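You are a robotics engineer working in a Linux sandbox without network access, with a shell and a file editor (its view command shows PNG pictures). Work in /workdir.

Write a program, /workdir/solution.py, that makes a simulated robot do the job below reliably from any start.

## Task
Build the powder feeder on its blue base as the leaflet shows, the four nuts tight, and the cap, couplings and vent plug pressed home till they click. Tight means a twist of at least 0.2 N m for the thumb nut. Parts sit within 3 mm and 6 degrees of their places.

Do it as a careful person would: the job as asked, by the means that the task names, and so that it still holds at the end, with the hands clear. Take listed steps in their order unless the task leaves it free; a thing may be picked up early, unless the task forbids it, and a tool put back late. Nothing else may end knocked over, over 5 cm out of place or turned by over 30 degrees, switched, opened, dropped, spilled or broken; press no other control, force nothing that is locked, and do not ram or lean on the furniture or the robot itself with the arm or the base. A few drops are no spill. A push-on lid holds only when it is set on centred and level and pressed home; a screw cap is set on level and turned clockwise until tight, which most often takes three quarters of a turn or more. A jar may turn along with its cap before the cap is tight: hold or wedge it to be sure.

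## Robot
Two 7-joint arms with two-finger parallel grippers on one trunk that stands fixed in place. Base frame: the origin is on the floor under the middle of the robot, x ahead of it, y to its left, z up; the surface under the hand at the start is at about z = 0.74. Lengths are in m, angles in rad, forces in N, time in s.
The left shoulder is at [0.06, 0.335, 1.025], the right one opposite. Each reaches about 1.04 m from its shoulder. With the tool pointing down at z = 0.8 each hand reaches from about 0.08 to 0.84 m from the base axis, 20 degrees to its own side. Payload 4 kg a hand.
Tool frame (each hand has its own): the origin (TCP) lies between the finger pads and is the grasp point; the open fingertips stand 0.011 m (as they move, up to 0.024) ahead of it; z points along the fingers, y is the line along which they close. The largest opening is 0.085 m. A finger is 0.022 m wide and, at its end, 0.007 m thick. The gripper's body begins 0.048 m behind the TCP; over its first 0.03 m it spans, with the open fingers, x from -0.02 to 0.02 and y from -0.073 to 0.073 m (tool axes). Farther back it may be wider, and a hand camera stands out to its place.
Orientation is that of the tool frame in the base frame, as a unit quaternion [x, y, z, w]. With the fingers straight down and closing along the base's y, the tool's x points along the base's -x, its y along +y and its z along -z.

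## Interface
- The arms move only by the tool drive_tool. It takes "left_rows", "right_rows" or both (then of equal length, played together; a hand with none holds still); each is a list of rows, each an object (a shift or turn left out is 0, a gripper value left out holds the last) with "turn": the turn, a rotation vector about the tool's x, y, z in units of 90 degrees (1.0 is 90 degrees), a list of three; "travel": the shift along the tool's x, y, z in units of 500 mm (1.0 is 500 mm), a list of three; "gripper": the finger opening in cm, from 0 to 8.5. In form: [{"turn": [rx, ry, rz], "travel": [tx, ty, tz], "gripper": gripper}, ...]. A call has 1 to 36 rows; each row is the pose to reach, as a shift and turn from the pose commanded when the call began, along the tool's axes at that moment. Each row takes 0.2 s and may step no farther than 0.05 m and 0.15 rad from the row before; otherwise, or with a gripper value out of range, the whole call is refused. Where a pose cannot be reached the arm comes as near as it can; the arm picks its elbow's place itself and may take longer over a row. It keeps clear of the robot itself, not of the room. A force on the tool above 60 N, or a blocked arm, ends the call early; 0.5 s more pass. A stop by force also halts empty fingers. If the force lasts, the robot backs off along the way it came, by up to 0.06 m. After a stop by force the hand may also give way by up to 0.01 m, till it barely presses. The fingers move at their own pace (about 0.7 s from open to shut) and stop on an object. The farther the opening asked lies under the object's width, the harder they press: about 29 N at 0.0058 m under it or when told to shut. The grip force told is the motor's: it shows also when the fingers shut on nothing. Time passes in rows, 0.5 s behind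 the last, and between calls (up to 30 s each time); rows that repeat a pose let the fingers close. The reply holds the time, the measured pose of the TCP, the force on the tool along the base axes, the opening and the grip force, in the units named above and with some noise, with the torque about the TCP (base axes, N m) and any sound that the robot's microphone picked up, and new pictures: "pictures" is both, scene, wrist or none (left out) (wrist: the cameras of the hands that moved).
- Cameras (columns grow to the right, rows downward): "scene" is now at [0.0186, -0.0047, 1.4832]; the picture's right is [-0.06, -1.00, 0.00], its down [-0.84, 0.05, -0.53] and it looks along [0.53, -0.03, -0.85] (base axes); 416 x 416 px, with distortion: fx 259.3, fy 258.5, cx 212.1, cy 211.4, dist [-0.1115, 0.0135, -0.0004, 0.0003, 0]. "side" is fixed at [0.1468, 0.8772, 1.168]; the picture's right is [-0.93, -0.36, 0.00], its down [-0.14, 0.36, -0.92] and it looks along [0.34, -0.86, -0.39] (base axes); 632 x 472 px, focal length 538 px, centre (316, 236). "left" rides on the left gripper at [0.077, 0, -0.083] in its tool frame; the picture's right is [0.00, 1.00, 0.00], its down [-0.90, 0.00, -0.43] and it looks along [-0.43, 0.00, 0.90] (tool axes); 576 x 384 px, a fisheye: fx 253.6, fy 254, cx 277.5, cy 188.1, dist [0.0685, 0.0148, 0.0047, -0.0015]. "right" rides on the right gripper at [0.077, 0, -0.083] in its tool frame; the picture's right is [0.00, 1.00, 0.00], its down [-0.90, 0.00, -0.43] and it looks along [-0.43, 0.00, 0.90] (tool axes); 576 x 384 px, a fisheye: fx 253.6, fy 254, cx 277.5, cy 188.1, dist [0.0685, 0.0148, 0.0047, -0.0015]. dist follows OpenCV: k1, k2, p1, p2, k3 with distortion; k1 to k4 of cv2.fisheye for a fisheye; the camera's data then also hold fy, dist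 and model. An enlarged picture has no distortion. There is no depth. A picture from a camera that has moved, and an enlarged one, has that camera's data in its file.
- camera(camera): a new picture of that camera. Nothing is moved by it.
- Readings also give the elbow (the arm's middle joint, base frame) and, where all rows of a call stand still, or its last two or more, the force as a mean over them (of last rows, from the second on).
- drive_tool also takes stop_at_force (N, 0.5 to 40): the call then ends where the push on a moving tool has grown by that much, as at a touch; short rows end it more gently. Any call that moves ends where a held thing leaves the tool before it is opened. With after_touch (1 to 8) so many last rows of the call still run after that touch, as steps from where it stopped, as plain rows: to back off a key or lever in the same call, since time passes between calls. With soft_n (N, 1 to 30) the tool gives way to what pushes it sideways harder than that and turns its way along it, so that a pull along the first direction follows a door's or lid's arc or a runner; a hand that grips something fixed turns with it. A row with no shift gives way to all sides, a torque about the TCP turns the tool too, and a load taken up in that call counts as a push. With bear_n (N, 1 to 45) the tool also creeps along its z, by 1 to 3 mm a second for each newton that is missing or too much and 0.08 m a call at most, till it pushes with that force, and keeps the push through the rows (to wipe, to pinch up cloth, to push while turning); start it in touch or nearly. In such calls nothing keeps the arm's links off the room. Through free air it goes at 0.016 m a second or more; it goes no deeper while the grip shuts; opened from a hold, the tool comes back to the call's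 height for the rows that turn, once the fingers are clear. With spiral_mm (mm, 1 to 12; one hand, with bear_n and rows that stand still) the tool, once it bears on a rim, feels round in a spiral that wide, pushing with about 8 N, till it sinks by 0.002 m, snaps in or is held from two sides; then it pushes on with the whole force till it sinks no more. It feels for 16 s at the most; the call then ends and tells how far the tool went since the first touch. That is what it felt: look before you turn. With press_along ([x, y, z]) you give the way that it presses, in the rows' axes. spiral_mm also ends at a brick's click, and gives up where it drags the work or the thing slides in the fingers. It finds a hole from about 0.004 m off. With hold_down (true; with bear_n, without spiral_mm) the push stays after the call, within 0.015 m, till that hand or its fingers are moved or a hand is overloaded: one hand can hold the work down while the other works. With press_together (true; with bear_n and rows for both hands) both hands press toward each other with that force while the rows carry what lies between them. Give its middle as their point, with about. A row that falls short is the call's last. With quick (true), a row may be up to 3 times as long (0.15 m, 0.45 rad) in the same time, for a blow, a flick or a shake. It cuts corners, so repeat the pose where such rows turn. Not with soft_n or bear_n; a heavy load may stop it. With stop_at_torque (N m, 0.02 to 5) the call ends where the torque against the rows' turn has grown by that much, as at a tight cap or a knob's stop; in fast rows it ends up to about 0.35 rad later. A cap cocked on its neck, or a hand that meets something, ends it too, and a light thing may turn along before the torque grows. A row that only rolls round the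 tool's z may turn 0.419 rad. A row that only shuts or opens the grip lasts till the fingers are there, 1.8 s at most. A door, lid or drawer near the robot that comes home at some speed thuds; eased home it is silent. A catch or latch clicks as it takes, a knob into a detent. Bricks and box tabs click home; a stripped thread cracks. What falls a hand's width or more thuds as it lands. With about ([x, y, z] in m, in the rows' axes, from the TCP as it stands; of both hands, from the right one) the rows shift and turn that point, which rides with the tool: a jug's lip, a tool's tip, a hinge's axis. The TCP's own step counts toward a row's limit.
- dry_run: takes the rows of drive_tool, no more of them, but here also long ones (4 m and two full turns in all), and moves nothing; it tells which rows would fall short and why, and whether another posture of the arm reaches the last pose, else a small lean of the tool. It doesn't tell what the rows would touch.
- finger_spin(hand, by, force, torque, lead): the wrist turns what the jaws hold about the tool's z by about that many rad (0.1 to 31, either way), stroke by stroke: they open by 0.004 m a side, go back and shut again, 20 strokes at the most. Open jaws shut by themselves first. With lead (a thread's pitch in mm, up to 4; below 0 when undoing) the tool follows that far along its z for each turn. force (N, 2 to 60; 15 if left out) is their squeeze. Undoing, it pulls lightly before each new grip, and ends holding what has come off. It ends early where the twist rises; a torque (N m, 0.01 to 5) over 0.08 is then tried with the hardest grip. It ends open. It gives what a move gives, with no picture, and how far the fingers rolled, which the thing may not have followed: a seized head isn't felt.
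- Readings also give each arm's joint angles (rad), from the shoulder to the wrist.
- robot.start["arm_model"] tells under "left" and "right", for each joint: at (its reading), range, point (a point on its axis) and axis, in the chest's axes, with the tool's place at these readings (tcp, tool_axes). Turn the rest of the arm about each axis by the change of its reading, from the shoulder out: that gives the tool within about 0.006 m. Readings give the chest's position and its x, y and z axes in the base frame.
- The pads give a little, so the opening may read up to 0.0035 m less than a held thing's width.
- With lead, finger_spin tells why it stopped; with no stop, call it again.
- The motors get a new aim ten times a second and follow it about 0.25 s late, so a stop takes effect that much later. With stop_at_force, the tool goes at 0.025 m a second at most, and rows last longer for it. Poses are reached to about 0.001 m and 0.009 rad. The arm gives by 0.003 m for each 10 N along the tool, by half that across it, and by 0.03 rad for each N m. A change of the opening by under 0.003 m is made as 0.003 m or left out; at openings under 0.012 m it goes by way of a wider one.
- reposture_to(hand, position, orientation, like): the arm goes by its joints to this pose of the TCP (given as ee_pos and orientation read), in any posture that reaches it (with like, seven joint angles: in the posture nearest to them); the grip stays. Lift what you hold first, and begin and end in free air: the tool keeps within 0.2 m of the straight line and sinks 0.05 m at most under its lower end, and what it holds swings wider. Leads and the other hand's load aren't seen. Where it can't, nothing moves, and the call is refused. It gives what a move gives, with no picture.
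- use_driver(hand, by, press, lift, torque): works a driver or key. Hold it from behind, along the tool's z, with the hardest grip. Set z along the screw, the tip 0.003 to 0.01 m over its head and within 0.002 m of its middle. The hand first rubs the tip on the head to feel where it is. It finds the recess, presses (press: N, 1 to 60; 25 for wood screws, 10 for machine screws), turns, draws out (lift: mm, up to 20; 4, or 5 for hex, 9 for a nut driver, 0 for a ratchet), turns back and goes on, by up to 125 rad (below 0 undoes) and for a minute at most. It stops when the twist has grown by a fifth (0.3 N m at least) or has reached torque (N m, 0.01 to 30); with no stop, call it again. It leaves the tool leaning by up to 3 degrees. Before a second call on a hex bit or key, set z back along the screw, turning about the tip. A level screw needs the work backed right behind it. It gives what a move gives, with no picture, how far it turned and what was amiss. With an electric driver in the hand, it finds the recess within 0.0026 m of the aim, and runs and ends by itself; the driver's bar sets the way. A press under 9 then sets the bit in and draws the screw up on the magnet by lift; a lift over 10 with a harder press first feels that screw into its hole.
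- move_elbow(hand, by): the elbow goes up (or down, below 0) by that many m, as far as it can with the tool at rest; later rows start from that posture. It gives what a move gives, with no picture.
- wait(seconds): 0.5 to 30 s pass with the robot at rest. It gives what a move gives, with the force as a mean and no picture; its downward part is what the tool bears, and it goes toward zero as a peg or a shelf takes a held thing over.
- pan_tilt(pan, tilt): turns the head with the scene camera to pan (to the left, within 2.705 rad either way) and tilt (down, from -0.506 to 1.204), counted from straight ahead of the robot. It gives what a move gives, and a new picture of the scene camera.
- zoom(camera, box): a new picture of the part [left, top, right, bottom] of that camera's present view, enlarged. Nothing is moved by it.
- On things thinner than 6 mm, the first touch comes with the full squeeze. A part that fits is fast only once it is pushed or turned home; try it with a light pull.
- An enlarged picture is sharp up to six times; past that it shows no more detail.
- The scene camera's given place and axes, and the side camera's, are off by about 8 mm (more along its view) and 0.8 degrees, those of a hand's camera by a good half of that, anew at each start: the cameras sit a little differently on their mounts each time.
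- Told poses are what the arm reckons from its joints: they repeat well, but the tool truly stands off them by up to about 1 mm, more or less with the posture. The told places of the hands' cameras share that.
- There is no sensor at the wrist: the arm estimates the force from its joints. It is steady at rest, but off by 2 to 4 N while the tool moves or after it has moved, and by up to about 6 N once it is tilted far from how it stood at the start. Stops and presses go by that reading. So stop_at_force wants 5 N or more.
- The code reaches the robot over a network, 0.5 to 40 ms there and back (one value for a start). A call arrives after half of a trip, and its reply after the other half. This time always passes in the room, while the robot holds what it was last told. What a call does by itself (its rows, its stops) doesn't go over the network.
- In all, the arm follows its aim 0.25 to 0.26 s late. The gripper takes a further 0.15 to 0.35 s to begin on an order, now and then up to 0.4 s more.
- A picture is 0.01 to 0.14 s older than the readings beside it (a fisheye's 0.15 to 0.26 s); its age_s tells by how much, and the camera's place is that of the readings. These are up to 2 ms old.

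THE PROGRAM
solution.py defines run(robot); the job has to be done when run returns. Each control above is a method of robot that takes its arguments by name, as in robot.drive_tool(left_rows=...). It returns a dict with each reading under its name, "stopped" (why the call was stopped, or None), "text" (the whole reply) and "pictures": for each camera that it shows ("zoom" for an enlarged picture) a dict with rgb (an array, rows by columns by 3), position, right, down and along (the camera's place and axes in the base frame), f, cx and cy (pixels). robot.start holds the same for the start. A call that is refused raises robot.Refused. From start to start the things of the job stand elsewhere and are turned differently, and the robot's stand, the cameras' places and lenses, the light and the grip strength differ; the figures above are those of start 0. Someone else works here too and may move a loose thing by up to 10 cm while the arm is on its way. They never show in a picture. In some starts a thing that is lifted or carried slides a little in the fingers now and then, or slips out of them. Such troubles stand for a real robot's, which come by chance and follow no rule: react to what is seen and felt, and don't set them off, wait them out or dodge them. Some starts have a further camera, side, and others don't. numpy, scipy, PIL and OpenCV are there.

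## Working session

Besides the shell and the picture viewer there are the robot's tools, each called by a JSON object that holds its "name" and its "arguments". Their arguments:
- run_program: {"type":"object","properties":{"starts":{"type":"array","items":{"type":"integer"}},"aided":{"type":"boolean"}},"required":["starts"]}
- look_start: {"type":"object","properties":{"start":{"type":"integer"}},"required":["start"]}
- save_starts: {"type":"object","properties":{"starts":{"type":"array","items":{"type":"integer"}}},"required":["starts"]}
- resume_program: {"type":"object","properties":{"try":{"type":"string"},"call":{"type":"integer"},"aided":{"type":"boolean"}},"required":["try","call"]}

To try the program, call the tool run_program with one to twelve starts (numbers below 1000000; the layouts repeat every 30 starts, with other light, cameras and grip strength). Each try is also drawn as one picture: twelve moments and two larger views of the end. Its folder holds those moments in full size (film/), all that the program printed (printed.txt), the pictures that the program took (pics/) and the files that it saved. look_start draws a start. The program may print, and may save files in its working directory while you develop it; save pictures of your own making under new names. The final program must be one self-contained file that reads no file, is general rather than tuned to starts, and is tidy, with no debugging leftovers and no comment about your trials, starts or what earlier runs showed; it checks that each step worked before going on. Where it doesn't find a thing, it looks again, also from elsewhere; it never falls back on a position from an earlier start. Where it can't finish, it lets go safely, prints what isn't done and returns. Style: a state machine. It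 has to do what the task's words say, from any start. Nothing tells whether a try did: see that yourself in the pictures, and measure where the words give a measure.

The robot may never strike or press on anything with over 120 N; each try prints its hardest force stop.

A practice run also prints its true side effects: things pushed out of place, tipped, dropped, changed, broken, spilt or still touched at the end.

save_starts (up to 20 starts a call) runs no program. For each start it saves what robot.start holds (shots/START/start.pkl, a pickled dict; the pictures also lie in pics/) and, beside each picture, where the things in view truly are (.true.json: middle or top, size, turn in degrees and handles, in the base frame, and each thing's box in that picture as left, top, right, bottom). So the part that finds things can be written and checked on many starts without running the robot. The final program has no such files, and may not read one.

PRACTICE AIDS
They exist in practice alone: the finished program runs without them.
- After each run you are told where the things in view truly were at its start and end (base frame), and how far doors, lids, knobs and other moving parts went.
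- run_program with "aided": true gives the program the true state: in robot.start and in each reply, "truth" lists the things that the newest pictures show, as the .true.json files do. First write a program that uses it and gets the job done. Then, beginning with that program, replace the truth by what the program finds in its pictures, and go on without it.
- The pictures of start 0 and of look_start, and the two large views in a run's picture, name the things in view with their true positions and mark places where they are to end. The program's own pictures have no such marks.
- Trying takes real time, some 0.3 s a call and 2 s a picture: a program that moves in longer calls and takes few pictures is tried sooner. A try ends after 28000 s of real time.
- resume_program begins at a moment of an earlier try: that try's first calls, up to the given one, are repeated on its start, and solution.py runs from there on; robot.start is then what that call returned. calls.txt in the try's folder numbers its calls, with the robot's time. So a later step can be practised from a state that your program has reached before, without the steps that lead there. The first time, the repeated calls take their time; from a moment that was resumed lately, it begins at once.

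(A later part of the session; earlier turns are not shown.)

```bash
cd /workdir; cat src/30_vision.py src/35_search.py
```

```text
# ---------------------------------------------------------------------------
# Pictures and model fitting
# ---------------------------------------------------------------------------

TOLD_MOUNT = frame((77.0, 0.0, -83.0), [[0, -1, 0], [1, 0, 0], [0, 0, 1]]) @ turn(-X * 25.5 * DEG)
EDGE_BINS = 8

# Each paint's tint against that of the table, and how far it may stray.
PAINTS = {
    "wood": ((0.0, 0.0, -0.1), (0.08, 0.11, 0.6)),
    "blue": ((-0.55, 0.8, -0.45), (0.35, 0.33, 1.0)),
    "green": ((-0.9, -0.15, -0.15), (0.45, 0.3, 1.0)),
    "red": ((0.7, 0.1, -0.7), (0.4, 0.3, 1.0)),
    "orange": ((0.35, -0.4, -0.3), (0.2, 0.35, 1.0)),
    "yellow": ((-0.02, -0.75, 0.0), (0.17, 0.45, 0.8)),
    "brass": ((0.04, -0.5, -0.2), (0.2, 0.36, 1.1)),
    "white": ((-0.17, 0.28, 0.25), (0.14, 0.19, 0.6)),
    "metal": ((-0.19, 0.32, 0.0), (0.14, 0.18, 1.0)),
    "slate": ((-0.22, 0.38, -0.7), (0.15, 0.2, 0.6)),
    "black": ((-0.12, 0.24, -1.2), (0.2, 0.28, 0.7)),
    "clear": ((-0.11, 0.17, 0.0), (0.11, 0.15, 0.5)),
}
SHINY = ("brass", "metal", "white", "clear")


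def sample(image, uv):
    """Bilinear values of an image at pixel positions of any shape."""
    flat = uv.reshape(-1, 2).astype(np.float32) - 0.5
    padded = np.zeros((-(-len(flat) // 512) * 512, 2), np.float32)
    padded[:len(flat)] = flat
    values = cv2.remap(image, padded.reshape(-1, 512, 2), None, cv2.INTER_LINEAR,
                       borderMode=cv2.BORDER_CONSTANT)
    return values.reshape(len(padded), -1)[:len(flat)].reshape(uv.shape[:-1] + image.shape[2:])


def likeness(tints, paint):
    """How much tints look like a paint, from 0 to 1."""
    middle, spread = np.array(PAINTS[paint], np.float32)
    alike = 1 / (1 + (((tints[..., :3] - middle) / spread) ** 2).sum(-1) ** 3)
    return np.maximum(alike, tints[..., 3]) if paint in SHINY else alike


class View:
    """A picture, its camera's pose, and the things that rode with the camera."""

    def __init__(self, picture, mount=TOLD_MOUNT, riders=(), wood=None):
        self.rgb = np.ascontiguousarray(picture["rgb"])
        self.focal = np.array([picture["f"], picture.get("fy", picture["f"])])
        self.centre = np.array([picture["cx"], picture["cy"]])
        self.size = np.array(self.rgb.shape[1::-1])
        self.lens = picture["dist"] if picture.get("model") == "fisheye" else None
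        axes = np.array([picture["right"], picture["down"], picture["along"]]).T
        told = frame(1000 * np.array(picture["position"]), Rotation.from_matrix(axes).as_matrix())
        self.tool = told @ inverse(TOLD_MOUNT)
        self.riders = [(model, self.tool @ pose) for model, pose in riders]
        self.wood = wood
        self.set_mount(mount)

    def set_mount(self, mount):
        self.pose = self.tool @ mount
        self.back, self.eye = inverse(self.pose), place(self.pose)

    def image_of(self, local):
        """Pixels of points given in the camera's frame."""
        if self.lens is None:
            return self.centre + self.focal * local[..., :2] / np.maximum(local[..., 2:], 1e-3)
        radius = np.linalg.norm(local[..., :2], axis=-1, keepdims=True) + 1e-9
        angle = np.arctan2(radius, local[..., 2:])
        bent = angle * (1 + sum(k * angle ** (2 * i + 2) for i, k in enumerate(self.lens)))
        return self.centre + self.focal * local[..., :2] / radius * bent

    def project(self, points):
        return self.image_of(apply(self.back, points))

    def rays(self, uv):
        local = (np.asarray(uv, float) - self.centre) / self.focal
        return np.concatenate([local, np.ones_like(local[..., :1])], -1) @ self.pose[:3, :3].T

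    def on_level(self, uv, z):
        rays = self.rays(uv)
        return self.eye + rays * (z - self.eye[2]) / rays[..., 2:]

    def contains(self, uv, margin=3):
        return np.all((uv > margin) & (uv < self.size - margin), axis=-1)

    def scale(self, point):
        """Pixels per mm at a point."""
        return self.focal[0] / max(apply(self.back, point)[2], 1.0)

    def shows(self, points, others=()):
        """Which points lie in the picture with nothing known before them."""
        seen = self.contains(self.project(points))
        seen[seen] = ~hidden(self.eye, points[seen], [*others, *self.riders])
        return seen

    def tints(self):
        """At a third of the size: logs of red over green, blue over green and green; and glare."""
        small = cv2.resize(self.rgb, tuple(self.size // 3), interpolation=cv2.INTER_AREA)
        red, green, blue = np.moveaxis(np.log(small + np.float32(8)), 2, 0)
        return np.dstack([red - green, blue - green, green, small[..., :2].min(2) > 238])

    def tint_at(self, points):
        """The tints that the picture has at these points, against that of the table."""
        return sample(self.tints, np.clip(self.project(points), 2, self.size - 2) / 3) - self.wood

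    @functools.lru_cache(maxsize=8)
    def gradients(self):
        """Gradients along u and v of brightness and colour, in 1/32 of the picture's grain."""
        log = np.log(self.rgb.astype(np.float32) + 30)
        red, green, blue = np.moveaxis(log, 2, 0)
        along_u, along_v = [], []
        for plane, blur in (((red + green + blue) / 3, 0.9), ((red - blue) / 2, 1.2),
                            (green - (red + blue) / 2, 1.2)):
            plane = cv2.GaussianBlur(plane, (0, 0), blur)
            du, dv = cv2.Scharr(plane, -1, 1, 0), cv2.Scharr(plane, -1, 0, 1)
            grain = max(0.75 * (np.median(np.abs(du[::5, ::5])) + np.median(np.abs(dv[::5, ::5]))), 0.038)
            along_u.append((32 / grain * du).astype(np.int16))
            along_v.append((32 / grain * dv).astype(np.int16))
        return cv2.merge(along_u), cv2.merge(along_v)

    def ridges(self):
        """The weight of the sharp edge at each pixel and the direction across it, both in bytes."""
        gu, gv = (g.astype(np.float32) / 32 for g in self.gradients())
        uu, vv, uv = (np.einsum("ijk,ijk->ij", a, b) for a, b in ((gu, gu), (gv, gv), (gu, gv)))
        angle = 0.5 * np.arctan2(2 * uv, uu - vv)
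        strength = np.sqrt((uu + vv + np.hypot(uu - vv, 2 * uv)) / 2)
        v, u = np.nonzero(strength > 1.5)
        at, across = np.stack([u, v], 1) + 0.5, np.stack([np.cos(angle[v, u]), np.sin(angle[v, u])], 1)
        weight = np.zeros(strength.shape, np.uint8)
        if len(at):
            near, far = ([sample(strength, at + side * gap * across) for side in (-1, 1)] for gap in (1, 3))
            here = strength[v, u]
            weight[v, u] = 255 * (here >= np.maximum(*near)) * edge_weight(here - np.minimum(*far))
        return weight, (angle % math.pi * 255.9 / math.pi).astype(np.uint8)

    @functools.lru_cache(maxsize=8)
    def edge_maps(self, blur):
        """For each edge direction, how close each pixel is to a sharp edge of that direction."""
        weight, angle = self.ridges
        disc = cv2.getStructuringElement(cv2.MORPH_ELLIPSE, (2 * blur + 1,) * 2)
        width = 256 // EDGE_BINS
        along = [np.abs((angle - np.uint8(k * width)).view(np.int8).astype(np.int16)) < 0.85 * width
                 for k in range(EDGE_BINS)]
        return np.array([cv2.GaussianBlur(cv2.dilate(weight * mask, disc), (0, 0), 0.6 * blur) for mask in along])


def edge_weight(strength):
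    """0 for grain, near 1 for a plain edge."""
    excess = np.maximum(strength - 1.5, 0)
    return excess / (excess + 2.5)


class Outline:
    """The points on a model's edges that a view shows, with the edges' normals in the picture."""

    def __init__(self, view, model, pose, others=(), spacing=5.0):
        self.view = view
        self.scale = view.scale(apply(pose, model.middle))
        local, tangents, numbers = model.edges(apply(inverse(pose), view.eye), spacing / self.scale)
        points = apply(pose, local)
        uv = view.project(points)
        keep = np.flatnonzero(view.shows(points, [(model, pose), *others]))
        along = view.project(points[keep] + 0.1 * tangents[keep] @ pose[:3, :3].T) - uv[keep]
        clear = np.linalg.norm(along, axis=1) > 0.012 * self.scale
        keep, along = keep[clear], unit(along[clear])
        self.local, self.points, self.uv, self.numbers = local[keep], points[keep], uv[keep], numbers[keep]
        self.along, self.normals = along, along[:, ::-1] * [1, -1]

    def __len__(self):
        return len(self.uv)

    def offsets(self, reach):
        """Offset in pixels from each point to the likeliest edge within reach, and its weight."""
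        steps = np.arange(-math.ceil(reach) - 3, math.ceil(reach) + 3.1, 0.5)
        uv = (self.uv[:, None, None] + steps[None, :, None, None] * self.normals[:, None, None]
              + np.array([-2.0, 0, 2.0])[None, None, :, None] * self.along[:, None, None])
        gu, gv = (sample(g, uv).mean(2) / 32 for g in self.view.gradients())
        profile = np.linalg.norm(gu * self.normals[:, None, :1] + gv * self.normals[:, None, 1:], axis=2)
        mid, before, after = profile[:, 6:-6], profile[:, 5:-7], profile[:, 7:-5]
        sharp = edge_weight(mid - np.minimum(profile[:, :-12], profile[:, 12:]))
        sharp *= (mid >= before) & (mid > after)
        where = steps[6:-6] + 0.25 * (after - before) / np.maximum(2 * mid - before - after, 1e-6)
        best = np.argmax(sharp * np.exp(-2 * (steps[6:-6] / reach) ** 2), axis=1)
        rows = np.arange(len(best))
        weight = sharp[rows, best]
        return np.where(weight > 0, where[rows, best], 0), weight

    def slopes(self, origin):
        """Pixels along the normals for a shift of the points and for a turn about the origin."""
        moved = np.stack([self.view.project(self.points + 0.01 * axis) - self.uv for axis in (X, Y, Z)], 1)
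        by_shift = np.einsum("nij,nj->ni", moved, self.normals) / 0.01
        return np.hstack([by_shift, np.cross(self.points - origin, by_shift)])


def moved(pose, six):
    """A pose shifted and turned about its own origin, along the axes of the base frame."""
    return frame(place(pose) + six[:3], turn(six[3:])[:3, :3] @ pose[:3, :3])


def agreement(outline, tolerance=0.25):
    """The share of an outline that lies on edges of the picture."""
    if len(outline) < 8:
        return 0.0
    reach = max(1.2, tolerance * outline.scale)
    offsets, weights = outline.offsets(2 * reach)
    return float(np.mean(np.minimum(2 * weights, 1) * np.exp(-0.5 * (offsets / reach) ** 2)))


def scan(model, poses, views, grid, step, others=()):
    """Edge score of each pose (rows) moved by each shift of the grid (columns)."""
    scores = np.zeros((len(poses), len(grid)))
    for k, pose in enumerate(poses):
        count = 0
        for view in views:
            outline = Outline(view, model, pose, others, spacing=max(4.0, view.scale(place(pose)) * step))
            if len(outline) < 8:
                continue
            maps = view.edge_maps(int(np.clip(round(0.6 * step * outline.scale), 1, 12)))
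            thin = slice(None, None, len(outline) // 250 + 1)
            normals = outline.normals[thin]
            bins = np.round(np.arctan2(normals[:, 1], normals[:, 0]) * EDGE_BINS / math.pi).astype(int)
            local = apply(view.back, outline.points[thin])[None] + (grid @ view.back[:3, :3].T)[:, None]
            u, v = np.moveaxis(np.clip(view.image_of(local), 0, view.size - 1).astype(int), 2, 0)
            scores[k] += maps[bins % EDGE_BINS, v, u].mean(1) * len(outline) ** 0.5
            count += len(outline) ** 0.5
        scores[k] /= 255 * max(count, 1)
    return scores


def lattice(reach, step, axes=(X, Y)):
    """Shifts on a grid along the axes, as far as reach (one number, or one for each axis)."""
    reach = np.broadcast_to(reach, len(axes))
    ticks = [np.arange(-(r // step), r // step + 1) * step for r in reach]
    return np.array(list(itertools.product(*ticks))) @ np.array(axes)


def polish(model, pose, views, spread, others=(), reaches=(1.2, 0.7, 0.4, 0.3), axes=None):
    """Fits a pose to the edges of the views.

    spread holds how far the pose may be off along and about each of the axes, 0 where it is known.
    """
    basis = np.kron(np.eye(2), np.eye(3) if axes is None else axes) * np.asarray(spread, float)
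    total = np.zeros(6)
    for reach in reaches:
        rows, offsets, weights = [], [], []
        for view in views:
            outline = Outline(view, model, pose, others)
            if len(outline):
                pixels = max(reach * outline.scale, 1.5)
                offset, weight = outline.offsets(pixels)
                rows.append(outline.slopes(place(pose)) @ basis / pixels)
                offsets.append(offset / pixels)
                weights.append(weight)
        if not rows:
            break
        change = robust_step(np.vstack(rows), np.concatenate(offsets), np.concatenate(weights), total)
        total += change
        pose = moved(pose, basis @ change)
    return pose


def robust_step(rows, offsets, weights, total):
    """Least squares that shrugs off wrong matches; total + result is held toward zero."""
    change = np.zeros(rows.shape[1])
    for width in (0.6, 0.45, 0.3, 0.25):
        w = weights / (1 + ((offsets - rows @ change) / width) ** 2) ** 2
        normal = rows.T @ (rows * w[:, None]) + np.eye(len(change))
        change = np.linalg.solve(normal, rows.T @ (w * offsets) - total)
    return change


def support(model, pose, views, others=()):
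    outlines = [Outline(view, model, pose, others) for view in views]
    count = sum(len(outline) for outline in outlines)
    return sum(agreement(outline) * len(outline) for outline in outlines) / max(count, 1)


def wood_tint(views):
    """The tint of the table top in one camera's pictures."""
    tints = np.vstack([view.tints[::4, ::4].reshape(-1, 4) for view in views])
    wooden = (np.abs(tints[:, 0] - 0.25) < 0.18) & (np.abs(tints[:, 1] + 0.42) < 0.22) & (tints[:, 3] == 0)
    return np.median(tints[wooden], axis=0)


def paint_match(model, pose, views, others=()):
    """The share of a thing's visible surface that has the right colour."""
    local, paints = model.skin
    points, matches = apply(pose, local), [np.zeros(1)]
    for view in views:
        seen = view.shows(points, [(model, pose), *others])
        matches += [likeness(view.tint_at(points[seen & (paints == paint)]), paint) for paint in set(paints[seen])]
    return float(np.concatenate(matches).mean())


# ---------------------------------------------------------------------------
# Finding things on the table
# ---------------------------------------------------------------------------

CELL = 3.0
GROUND = np.stack(np.meshgrid(np.arange(90, 1200, CELL), np.arange(-870, 960, CELL), TABLE_Z,
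                              indexing="ij"), -1)[:, :, 0].astype(np.float32)
PLAUSIBLE, CERTAIN = 0.38, 0.7


def peaks(values, gap, least):
    """Indices of the local maxima of a map, gap cells apart at least."""
    size = 2 * int(gap) + 1
    tops = (values >= cv2.dilate(values, np.ones((size, size), np.uint8))) & (values > least)
    return [tuple(index) for index in np.argwhere(tops)]


def overlap(a, b):
    """Whether two shapes, (model, pose) pairs, would lie well inside each other."""
    (small, small_pose), (large, large_pose) = sorted((a, b), key=lambda shape: shape[0].radius)
    relative = inverse(large_pose) @ small_pose
    if np.linalg.norm(apply(relative, small.middle) - large.middle) > small.radius + large.radius:
        return False
    return np.mean(large.distance(apply(relative, small.skin[0])) < -2.5) > 0.3


class Station:
    """The views from one place, laid out on the table's plane."""

    def __init__(self, views):
        self.views, self.eye = views, views[0].eye
        self.tints = np.zeros((*GROUND.shape[:2], 4), np.float32)
        self.seen = np.zeros(GROUND.shape[:2], bool)
        for view in views:
            seen = view.shows(GROUND.reshape(-1, 3)).reshape(self.seen.shape)
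            self.tints[seen] = view.tint_at(GROUND[seen])
            self.seen |= seen
        self.unexplained = self.seen.copy()

    def paint_map(self, paint):
        found = np.zeros(self.seen.shape, np.float32)
        found[self.unexplained] = likeness(self.tints[self.unexplained], paint)
        return found

    def along_sight(self, points, z):
        """Where the sight lines through the points are at the height z."""
        return self.eye + (points - self.eye) * (z - self.eye[2]) / (points[..., 2:] - self.eye[2])

    def views_of(self, point, radius=0.0):
        return [view for view in self.views if view.contains(view.project(point), -radius * view.scale(point))]

    def share_shown(self, model, pose, others):
        points = apply(pose, model.skin[0][::3])
        return float(np.any([view.shows(points, others) for view in self.views], axis=0).mean())


def table_extent(stations):
    """The table top's least and greatest x and y."""
    wood = np.max([station.paint_map("wood") for station in stations], axis=0) > 0.5
    labels, _ = ndimage.label(ndimage.binary_opening(wood, iterations=2))
    wood = labels == np.bincount(labels[labels > 0]).argmax()
    rows, columns = (np.flatnonzero(count > 0.2 * count.max()) for count in (wood.sum(1), wood.sum(0)))
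    return GROUND[rows[0], columns[0], :2], GROUND[rows[-1], columns[-1], :2]


def find_leaflet(stations):
    """The leaflet's pose, from the straight line on which its paper meets the table."""
    count = np.maximum(np.sum([station.seen for station in stations], axis=0), 1).astype(np.float32)
    wood, white, grey = (sum(station.paint_map(paint) for station in stations) / count
                         for paint in ("wood", "white", "metal"))
    offsets = np.stack(np.meshgrid(*[np.arange(-255, 256, CELL)] * 2, 0, indexing="ij"), -1)[:, :, 0]

    def mean(values, area):
        return cv2.filter2D(values, -1, area / area.sum(), borderType=cv2.BORDER_CONSTANT)

    best, found = 0.3, None
    for yaw in np.arange(-21, 21.1, 1.5) * DEG:
        behind, aside = offsets @ bearing(yaw), np.abs(offsets @ bearing(yaw + 90 * DEG)) - LEAFLET_WIDTH / 2
        score = (mean(np.maximum(white, grey), (aside < 0) & (np.abs(behind - 8) < 8))
                 * mean(wood, (aside < 0) & (np.abs(behind + 8) < 8))
                 * (0.2 + mean(wood, (np.abs(aside - 20) < 15) & (np.abs(behind - 8) < 8))))
        if score.max() > best:
            best, spot = score.max(), GROUND[np.unravel_index(score.argmax(), score.shape)]
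            found = level(spot, yaw) @ turn_y(LEAFLET_LEAN)
    return found


@dataclass(eq=False)
class Find:
    """A pose at which a station seems to show a thing, and how well, from 0 to 1."""

    kind: Kind
    pose: np.ndarray
    station: Station
    score: float

    def claims(self, other):
        """Whether this find takes up the pixels that the other one rests on."""
        points = apply(other.pose, other.kind.model.skin[0])
        covered = hidden(other.station.eye, other.station.along_sight(points, 0.0), [(self.kind.model, self.pose)])
        gap = np.linalg.norm(apply(self.pose, self.kind.model.middle) - apply(other.pose, other.kind.model.middle))
        return covered.mean() > 0.4 or gap < 0.6 * min(self.kind.model.radius, other.kind.model.radius)


class Search:
    """Finds things in the views of some stations, leaving out the shapes that are known."""

    def __init__(self, stations, known, extent):
        self.stations, self.known = stations, []
        on_table = np.all((GROUND[..., :2] > extent[0]) & (GROUND[..., :2] < extent[1]), axis=2)
        for station in stations:
            station.unexplained = station.seen & on_table
        for shape in known:
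            self.explain(shape)

    def explain(self, shape):
        self.known.append(shape)
        for station in self.stations:
            station.unexplained[station.unexplained] = ~hidden(station.eye, GROUND[station.unexplained], [shape])

    def clues(self, kind, station):
        """Strength and place, on the table's plane, of what might be such a thing."""
        radius = kind.model.radius
        blobs = cv2.GaussianBlur(station.paint_map(kind.paint), (0, 0), 0.4 * radius / CELL)
        found = [(blobs[index], GROUND[index]) for index in peaks(blobs, 0.5 * radius / CELL, 0.1)]
        if kind.paint == "clear":
            found += [clue for view in station.views for clue in self.rim_clues(kind, station, view)]
        return found

    def rim_clues(self, kind, station, view):
        """Clues from edges alone, for an upright thing that has hardly any colour."""
        middle = view.on_level(view.size / 2, TABLE_Z)
        grid = lattice(0.55 * view.size[0] / view.scale(middle), CELL)
        side = math.isqrt(len(grid))
        scores = scan(kind.model, [level(middle)], [view], grid, CELL).astype(np.float32).reshape(side, side)
        middles = (middle + kind.model.middle + grid).reshape(side, side, 3)
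        return [(3 * scores[index], station.along_sight(middles[index], TABLE_Z))
                for index in peaks(scores, 0.7 * kind.model.radius / CELL, 0.15)]

    def judge(self, kind, pose, station):
        model = kind.model
        shown = station.share_shown(model, pose, self.known)
        if shown < 0.3 or any(overlap((model, pose), shape) for shape in self.known):
            return Find(kind, pose, station, 0.0)
        views = station.views_of(apply(pose, model.middle), model.radius)
        colour = min(1, 0.2 + 1.3 * paint_match(model, pose, views, self.known))
        usual = 1.0 if pose[2, 2] > -0.9 else 0.9
        return Find(kind, pose, station,
                    support(model, pose, views, self.known) * colour * min(1, 0.4 + shown) * usual)

    def best_of(self, kind, poses, station, reach, keep=1):
        """Shifts and fits the poses; gives the likeliest ones."""
        model = kind.model
        views = station.views_of(apply(poses[0], model.middle), 0.7 * model.radius)
        step = np.clip(model.radius / 14, 1.2, 6)
        grid = lattice(reach, step)
        scores = scan(model, poses, views, grid, step, self.known)
        fitted = [polish(model, frame(grid[scores[k].argmax()]) @ poses[k], views, (step, step, 0, 0, 0, 0.1),
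                         self.known, reaches=(1.5 * step, 0.8 * step, 1.0, 0.5))
                  for k in np.argsort(-scores.max(1))[:keep]]
        return [self.judge(kind, pose, station) for pose in fitted]

    def follow(self, kind, station, point, floor=TABLE_Z, enough=CERTAIN):
        """The best of the ways in which the thing may rest on the sight line through a point."""
        finds = []
        for rest in kind.rests:
            spot = station.along_sight(point, floor + apply(rest, kind.model.middle)[2]) * [1, 1, 0] + floor * Z
            span = 360 if abs(rest[2, 2]) < 0.99 else 360 // kind.turns if kind.turns else 1
            yaws = np.arange(0, span, 6 if kind.model.radius > 80 else 12) * DEG
            finds += self.best_of(kind, [level(spot, yaw) @ rest for yaw in yaws], station,
                                  0.45 * kind.model.radius + 3, keep=2)
            if max(find.score for find in finds) > enough:
                break
        return max(finds, key=lambda find: find.score)

    def second_opinion(self, find):
        """The find with its score averaged over all the stations that show its place."""
        scores, weights = [], []
        for station in self.stations:
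            shown = station.share_shown(find.kind.model, find.pose, self.known)
            if station is find.station or shown > 0.6:
                seen = find if station is find.station else self.best_of(find.kind, [find.pose], station, 5)[0]
                scores.append(seen.score)
                weights.append(shown ** 2 + 0.01)
        return Find(find.kind, find.pose, find.station, float(np.average(scores, weights=weights)))

    def candidates(self, kind, places=(), wanted=1):
        """Finds of one kind: at the given places, and wherever the table shows a clue."""
        finds = [self.best_of(kind, [pose], station, 3)[0]
                 for pose in places for station in self.stations if station.views_of(place(pose))]
        clues = [(strength * unit(station.eye - point)[2], station, point)
                 for station in self.stations for strength, point in self.clues(kind, station)]
        tries = 0
        for _, station, point in sorted(clues, key=lambda clue: -clue[0]):
            good = [apply(find.pose, kind.model.middle) for find in finds if find.score > CERTAIN]
            if len(good) >= wanted or tries >= 12 + 2 * wanted:
                break
            if all(np.linalg.norm(station.along_sight(point, middle[2]) - middle) > kind.model.radius
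                   for middle in good):
                finds.append(self.follow(kind, station, point))
                tries += 1
        finds = [find for find in finds if find.score > PLAUSIBLE]
        if finds and kind.turns == 1:
            best = max(finds, key=lambda find: find.score)
            finds = [self.judge(kind, best.pose @ turn_z(k * 90 * DEG), best.station) for k in range(4)]
        return [self.second_opinion(find) for find in finds if find.score > PLAUSIBLE]


# ---------------------------------------------------------------------------
# What is known of the table
# ---------------------------------------------------------------------------


@dataclass(eq=False)
class Thing:
    kind: Kind
    pose: np.ndarray = None
    fitted: bool = False

    @property
    def shape(self):
        return self.kind.model, self.pose

    @property
    def middle(self):
        return apply(self.pose, self.kind.model.middle)

    @property
    def upright(self):
        return self.pose[2, 2] > 0.9


class World:
    def __init__(self):
        self.things = [Thing(kind) for kind in KINDS.values() for _ in range(4 if kind.name == "nut" else 1)]
        self.rack, self.base = self.named("rack"), self.named("base")
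        self.base.fitted = True
        self.leaflet = self.extent = None

    def named(self, name):
        return next(thing for thing in self.things if thing.kind.name == name)

    def missing(self):
        return [thing for thing in self.things if thing.pose is None]

    def shapes(self, *but):
        found = [thing.shape for thing in self.things if thing.pose is not None and thing not in but]
        return found if self.leaflet is None else [*found, (LEAFLET, self.leaflet)]

    def cloud(self, *but):
        """Points on the surfaces of everything on the table."""
        return np.vstack([np.zeros((0, 3)), *(apply(pose, model.skin[0]) for model, pose in self.shapes(*but))])

    def measured(self, thing, pose):
        """Takes a new pose of a thing; what is built on the base moves as one."""
        if thing.fitted:
            change = pose @ inverse(thing.pose)
            for other in self.things:
                if other.fitted:
                    other.pose = change @ other.pose
        thing.pose = pose

    def sockets(self, kind):
        return [] if self.rack.pose is None else [self.rack.pose @ socket for socket in kind.sockets]

    def find_missing(self, stations):
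        """Looks for all things without a pose: the large ones in turn, then the small ones together."""
        search = Search(stations, self.shapes(), self.extent)
        for thing in self.missing():
            if thing.kind.model.radius > 45:
                self.assign(search, search.candidates(thing.kind))
        kinds = [thing.kind for thing in self.missing() if thing.kind.model.radius <= 45]
        self.assign(search, [find for kind in dict.fromkeys(kinds)
                             for find in search.candidates(kind, self.sockets(kind), kinds.count(kind))])

    def assign(self, search, finds):
        taken = []
        for find in sorted(finds, key=lambda find: -find.score):
            thing = next((thing for thing in self.missing() if thing.kind is find.kind), None)
            if thing and find.score > PLAUSIBLE and not any(other.claims(find) for other in taken):
                thing.pose, thing.score = find.pose, find.score
                taken.append(find)
                search.explain(thing.shape)
```

```bash
cd /workdir; cat src/40_arm.py dev/build.py dev/spy.py dev/exp3_run.py
```

```text
# ---------------------------------------------------------------------------
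# Arms
# ---------------------------------------------------------------------------

DOWN = frame(axes=np.diag([-1.0, 1.0, -1.0]))
UPPER_ARM, FOREARM = 420.8, 314.5
REACH = 716.0
OPENING_BIAS = 0.0
ROW_SHIFT, ROW_TURN, ROWS_PER_CALL = 45.0, 0.14, 34


def pointing_down(position, yaw=0.0, tilt=0.0):
    """A tool pose with the camera toward the yaw; a tilt above 0 lifts the camera's side."""
    return level(position, yaw + math.pi) @ DOWN @ turn_y(tilt)


def backed_off(pose, distance):
    return pose @ shift(z=-distance)


def raised(pose, height):
    return shift(z=height) @ pose


def between(start, end, step=ROW_SHIFT, extra_roll=0.0):
    """Poses from start (left out) to end: the tool's axis swings the short way while it rolls."""
    lean = rotvec(swing(start[:3, 2], end[:3, 2]))
    roll = heading(inverse(turn(lean) @ frame(axes=start[:3, :3])) @ end) + extra_roll
    travel = place(end) - place(start)
    count = max(1, math.ceil(np.linalg.norm(travel) / step),
                math.ceil(math.hypot(np.linalg.norm(lean), roll) / ROW_TURN))
    return [frame(place(start) + t * travel, (turn(t * lean) @ start @ turn_z(t * roll))[:3, :3])
            for t in np.arange(1, count + 1) / count]


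class Arm:
    """One arm with its hand and camera."""

    def __init__(self, robot, side):
        self.robot, self.side = robot, side
        self.outward = 1 if side == "left" else -1
        model = robot.start["arm_model"][side]
        chest = frame(1000 * np.array(robot.start["chest position"]), np.array(robot.start["chest axes"]).T)
        self.shoulder = apply(chest, 1000 * np.array(model["point"][1]))
        self.mount = TOLD_MOUNT
        self.note(robot.start)
        self.lens = View(robot.start["pictures"][side])
        self.camera_offset = place(self.lens.tool) - place(self.pose)

    def note(self, reply):
        def reading(name):
            return np.array(reply[f"{self.side}_{name}"], float)

        self.pose = frame(1000 * reading("ee_pos"), Rotation.from_quat(reading("orientation")).as_matrix())
        self.opening = 1000 * float(reading("grip_width"))
        self.squeeze = float(reading("grasp_force"))
        self.force = reading("wrist_force")
        self.roll = self.outward * reading("joint angles")[6]
        self.reply, self.still = reply, False

    def posture(self, pose, swivel=15 * DEG):
        """Distance from shoulder to wrist, bend of the wrist and its roll joint, for a tool pose."""
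        axis = pose[:3, 2]
        to_wrist = place(pose) - WRIST_BEHIND * axis - self.shoulder
        distance = np.linalg.norm(to_wrist)
        ahead = to_wrist / distance
        along = np.clip((UPPER_ARM ** 2 - FOREARM ** 2 + distance ** 2) / (2 * distance), 0, UPPER_ARM)
        left = unit(np.cross(Z, ahead))
        up = math.cos(swivel) * np.cross(ahead, left) + math.sin(swivel) * self.outward * left
        forearm = unit(to_wrist - along * ahead - math.sqrt(UPPER_ARM ** 2 - along ** 2) * up)
        hinge = np.cross(forearm, axis) @ pose[:3, :3]
        return distance, angle_between(forearm, axis), math.atan2(-hinge[0], -hinge[1])

    def strain(self, pose):
        """0 for an easy pose, 1 and more for one that the arm should not be asked for."""
        distance, bend, roll = self.posture(pose)
        return max(0.0, (distance - REACH + 50) / 50, (380 - distance) / 90,
                   (bend - 1.65) / 0.3, (0.8 - bend) / 0.35, (abs(roll) - 2.0) / 0.7)

    def drive(self, path, opening=None, **options):
        """Runs along poses that lie one row apart. True unless a call was stopped."""
        while path:
            back, rows = inverse(self.pose), []
            for pose in path[:ROWS_PER_CALL]:
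                change = back @ pose
                rotation = rotvec(change)
                if rows and np.linalg.norm(rotation) > 2.9:
                    break
                rows.append({"travel": (place(change) / 500).tolist(),
                             "turn": (rotation / (90 * DEG)).tolist()})
            if opening is not None:
                rows[0]["gripper"] = float(np.clip(opening, 0, WIDEST)) / 10
            self.note(self.robot.drive_tool(**{f"{self.side}_rows": rows}, **options))
            if self.reply["stopped"]:
                return False
            reached, path = path[len(rows) - 1], path[len(rows):]
            if path and self.miss(reached) > 15:
                return False
            if path:
                path = between(self.pose, path[0]) + path[1:]
        return True

    def miss(self, pose):
        """How far the tool is from a pose; a turn counts as 100 mm to the radian."""
        change = inverse(self.pose) @ pose
        return np.linalg.norm(place(change)) + 100 * np.linalg.norm(rotvec(change))

    def move(self, pose, step=ROW_SHIFT, **options):
        return self.drive(between(self.pose, pose, step), **options)

    def set_opening(self, opening):
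        self.drive([self.pose], opening=opening)

    def rest(self):
        self.note(self.robot.wait(seconds=0.5))
        self.still = True

    def look(self, point, radius, held=()):
        """An enlarged picture of a ball around a point; None if the camera does not face it."""
        if not self.still:
            self.rest()
        local = apply(inverse(self.pose @ self.mount), point)
        middle = self.lens.image_of(local)
        if local[2] < 20 or not self.lens.contains(middle, 10):
            return None
        half = np.clip(self.lens.focal[0] * math.atan2(radius, np.linalg.norm(local)), 44, 150)
        middle = np.clip(middle, half, self.lens.size - half)
        box = np.concatenate([middle - half, middle + half]).round().astype(int).tolist()
        picture = dict(self.robot.zoom(camera=self.side, box=box)["pictures"]["zoom"])
        told = place(View(picture).tool)
        self.camera_offset += 0.3 * (told - place(self.pose) - self.camera_offset)
        picture["position"] = np.array(picture["position"]) - self.camera_offset / 1000
        return View(picture, self.mount, [(finger_shadow(self.opening), np.eye(4)), *held])

    def calibrate(self):
        """Finds how the camera sits on the hand from pictures of the finger pads."""
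        shots = []
        for opening in (50, 28, WIDEST):
            self.set_opening(opening)
            view = self.look(apply(self.pose, Z * (fingertip(opening) - 20)), opening / 2 + 22)
            view.riders = []
            shots.append((view, Model([PadEdges(self.opening - OPENING_BIAS)])))
        view, pads = shots[0]
        grid = lattice(10, 1, (X, Y, Z))
        found = grid[scan(pads, [view.tool], [view], grid, 1.2).argmax()]
        mount = frame(-found @ view.tool[:3, :3]) @ self.mount
        spread, total = np.array([5, 5, 5, 0.015, 0.015, 0.015]), np.zeros(6)
        for reach in (2, 1.5, 1, 0.7, 0.5, 0.4, 0.3):
            rows, offsets, weights = [], [], []
            for view, pads in shots:
                view.set_mount(mount)
                outline = Outline(view, pads, view.tool)
                pixels = max(reach * outline.scale, 1.5)
                offset, weight = outline.offsets(pixels)
                axes = np.kron(np.eye(2), view.tool[:3, :3]) * spread
                rows.append(-outline.slopes(view.eye) @ axes / pixels)
                offsets.append(offset / pixels)
                weights.append(weight)
            change = robust_step(np.vstack(rows), np.concatenate(offsets), np.concatenate(weights), total)
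            total += change
            mount = moved(mount, change * spread)
        self.mount = mount
        return min(support(pads, view.tool, [view]) for view, pads in shots)
"""build.py [extra files...] : src/*.py (+ extras) -> solution.py"""
import glob,sys
t=''.join(open(f).read() for f in sorted(glob.glob('/workdir/src/[0-9]*.py')))
for f in sys.argv[1:]:
    t+='\n\n'+open(f).read()
compile(t,'solution.py','exec')
open('/workdir/solution.py','w').write(t)
print(t.count('\n'),'lines')
import pickle, time, sys, os
np.set_printoptions(precision=2, suppress=True, linewidth=200)
_LOG = open('log.txt', 'w')
class Spy:
    "logs every call"
    n = 0; t = 0.0
    def __init__(s, robot):
        s.robot = robot; s.start = robot.start; s.Refused = robot.Refused
        if 'left' not in s.start.get('pictures', {}):
            s.start = {**pickle.load(open('/workdir/shots/0/start.pkl','rb')), **{k: v for k, v in robot.wait(seconds=0.5).items() if k != 'pictures'}}
    def __getattr__(s, name):
        f = getattr(s.robot, name)
        def call(**kw):
            r = f(**kw); Spy.n += 1; Spy.t = r.get('time', Spy.t)
            if name in ('zoom', 'camera'): return r
            h = 'left' if 'left_rows' in kw or kw.get('hand') == 'left' else 'right' if 'right_rows' in kw or kw.get('hand') == 'right' else None
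            opts = {k: (v if not isinstance(v, list) else np.round(v, 3).tolist()) for k, v in kw.items() if not k.endswith('_rows')}
            if name == 'dry_run':
                log('  dry', h, r['text'][:300].replace('\n', ' | ')); return r
            known = ('time', 'left_', 'right_', 'chest', 'head pan', 'left joints', 'right joints')
            extra = ' | '.join(l for l in r['text'].split('\n') if l and not l.startswith(known))
            if h:
                log(f"  {name[:5]} {h[0]} n{len(kw.get(h+'_rows', []))}", opts or '', 1000*np.array(r[h+'_ee_pos']), 'F', np.array(r[h+'_wrist_force']),
                    'w%.1f g%.0f' % (1000*r[h+'_grip_width'], r[h+'_grasp_force']), 'j', np.array(r[h+'_joint angles'])[[3, 5, 6]], extra)
            elif extra: log('  ', name, extra)
            return r
        return call
def log(*a):
    print(f'{Spy.n} {Spy.t:.0f}s', *a, file=_LOG, flush=True)
def show(pose):
    r = rotvec(pose)/DEG
    return f'{place(pose)} z-axis{pose[:2,2]/DEG} yaw {heading(pose)/DEG:.1f}'
def draw(view, things, others=(), name=None):
    im = view.rgb.copy()
    for m, p in things:
        o = Outline(view, m, p, [t for t in things if t[1] is not p]+list(others))
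        if not len(o): continue
        off, w = o.offsets(3)
        for u, a, b in zip(o.uv, off, w):
            cv2.circle(im, (int(u[0]), int(u[1])), 1, (0, 255, 0) if b > 0.2 and abs(a) < 1.5 else (255, 0, 255), -1)
    if name: cv2.imwrite(f'd_{Spy.n:04d}_{name}.jpg', im[..., ::-1])
    return im
def camera_at(eye, yaw, tilt):
    tool = pointing_down((0,0,0), yaw, tilt)
    return frame(np.array(eye, float) - apply(tool, place(TOLD_MOUNT))) @ tool
def run(robot):
    robot = Spy(robot)
    L, R = Arm(robot, 'left'), Arm(robot, 'right')
    out = {'views': [], 'calib': {}, 'errs': []}
    for a in (L, R):
        s = a.calibrate(); out['calib'][a.side] = a.mount, s
        log('calib', s, place(a.mount), rotvec(a.mount @ inverse(TOLD_MOUNT))/DEG)
    park = lambda a: travel(a, pointing_down((330, a.outward*520, 1050), 0), z=1040)
    park(L)
    rng = np.random.default_rng(int(1e4*abs(robot.start['left_ee_pos'][0]+robot.start['right_ee_pos'][1])))
    for a, ys in ((R, (-430, -140)), (L, (470, 160))):
        for x, y, tilt in ((430, ys[0], 10), (430, ys[1], 10), (640, ys[1], 28), (640, ys[0], 28)):
            travel(a, camera_at((x, y, 1145), 0, tilt*DEG), z=1000)
            for dx in ((-130, 85) if x < 500 else (45, 255)):
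                for dy in (-100, 100):
                    v = a.look(np.array([x+dx, y+dy, 740.]), 140)
                    if v is not None:
                        v.side = a.side; out['views'].append(v.__dict__ | {'riders': [], 'opening': a.opening})
        for k, gain in enumerate(rng.permutation([0, .5, 1.0])):
            g = pointing_down((rng.uniform(400, 520), a.outward*rng.uniform(-80, 80), 900), rng.uniform(-1, 1))
            travel(a, raised(g, 30), z=930); E = []; prev = raised(g, 30)
            E.append(place(a.pose)-place(prev))
            for h in (15, 10, 6, 3, -8):
                goal = raised(g, h); d = inverse(a.pose) @ prev
                a.pose = a.pose @ twist((1-gain)*np.r_[place(d), rotvec(d)])
                a.move(goal, step=3 if h < 0 else 45); prev = goal; E.append(place(a.pose)-place(goal))
            out['errs'].append((gain, np.array(E)))
        park(a)
    r = robot.robot.dry_run(right_rows=[{'travel': [0.2, 0, 0]}, {'travel': [1.6, 0, 0], 'turn': [0, 0, 1.0]}]); log(r)
    r = robot.robot.dry_run(right_rows=[{'travel': [0.2, 0, 0]}, {'travel': [.2, 0, 0], 'turn': [0, 0, 1.0]}]); log(r)
    log(R.reply['text'])
    pickle.dump(out, open('survey.pkl', 'wb'))
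    log('END')
```

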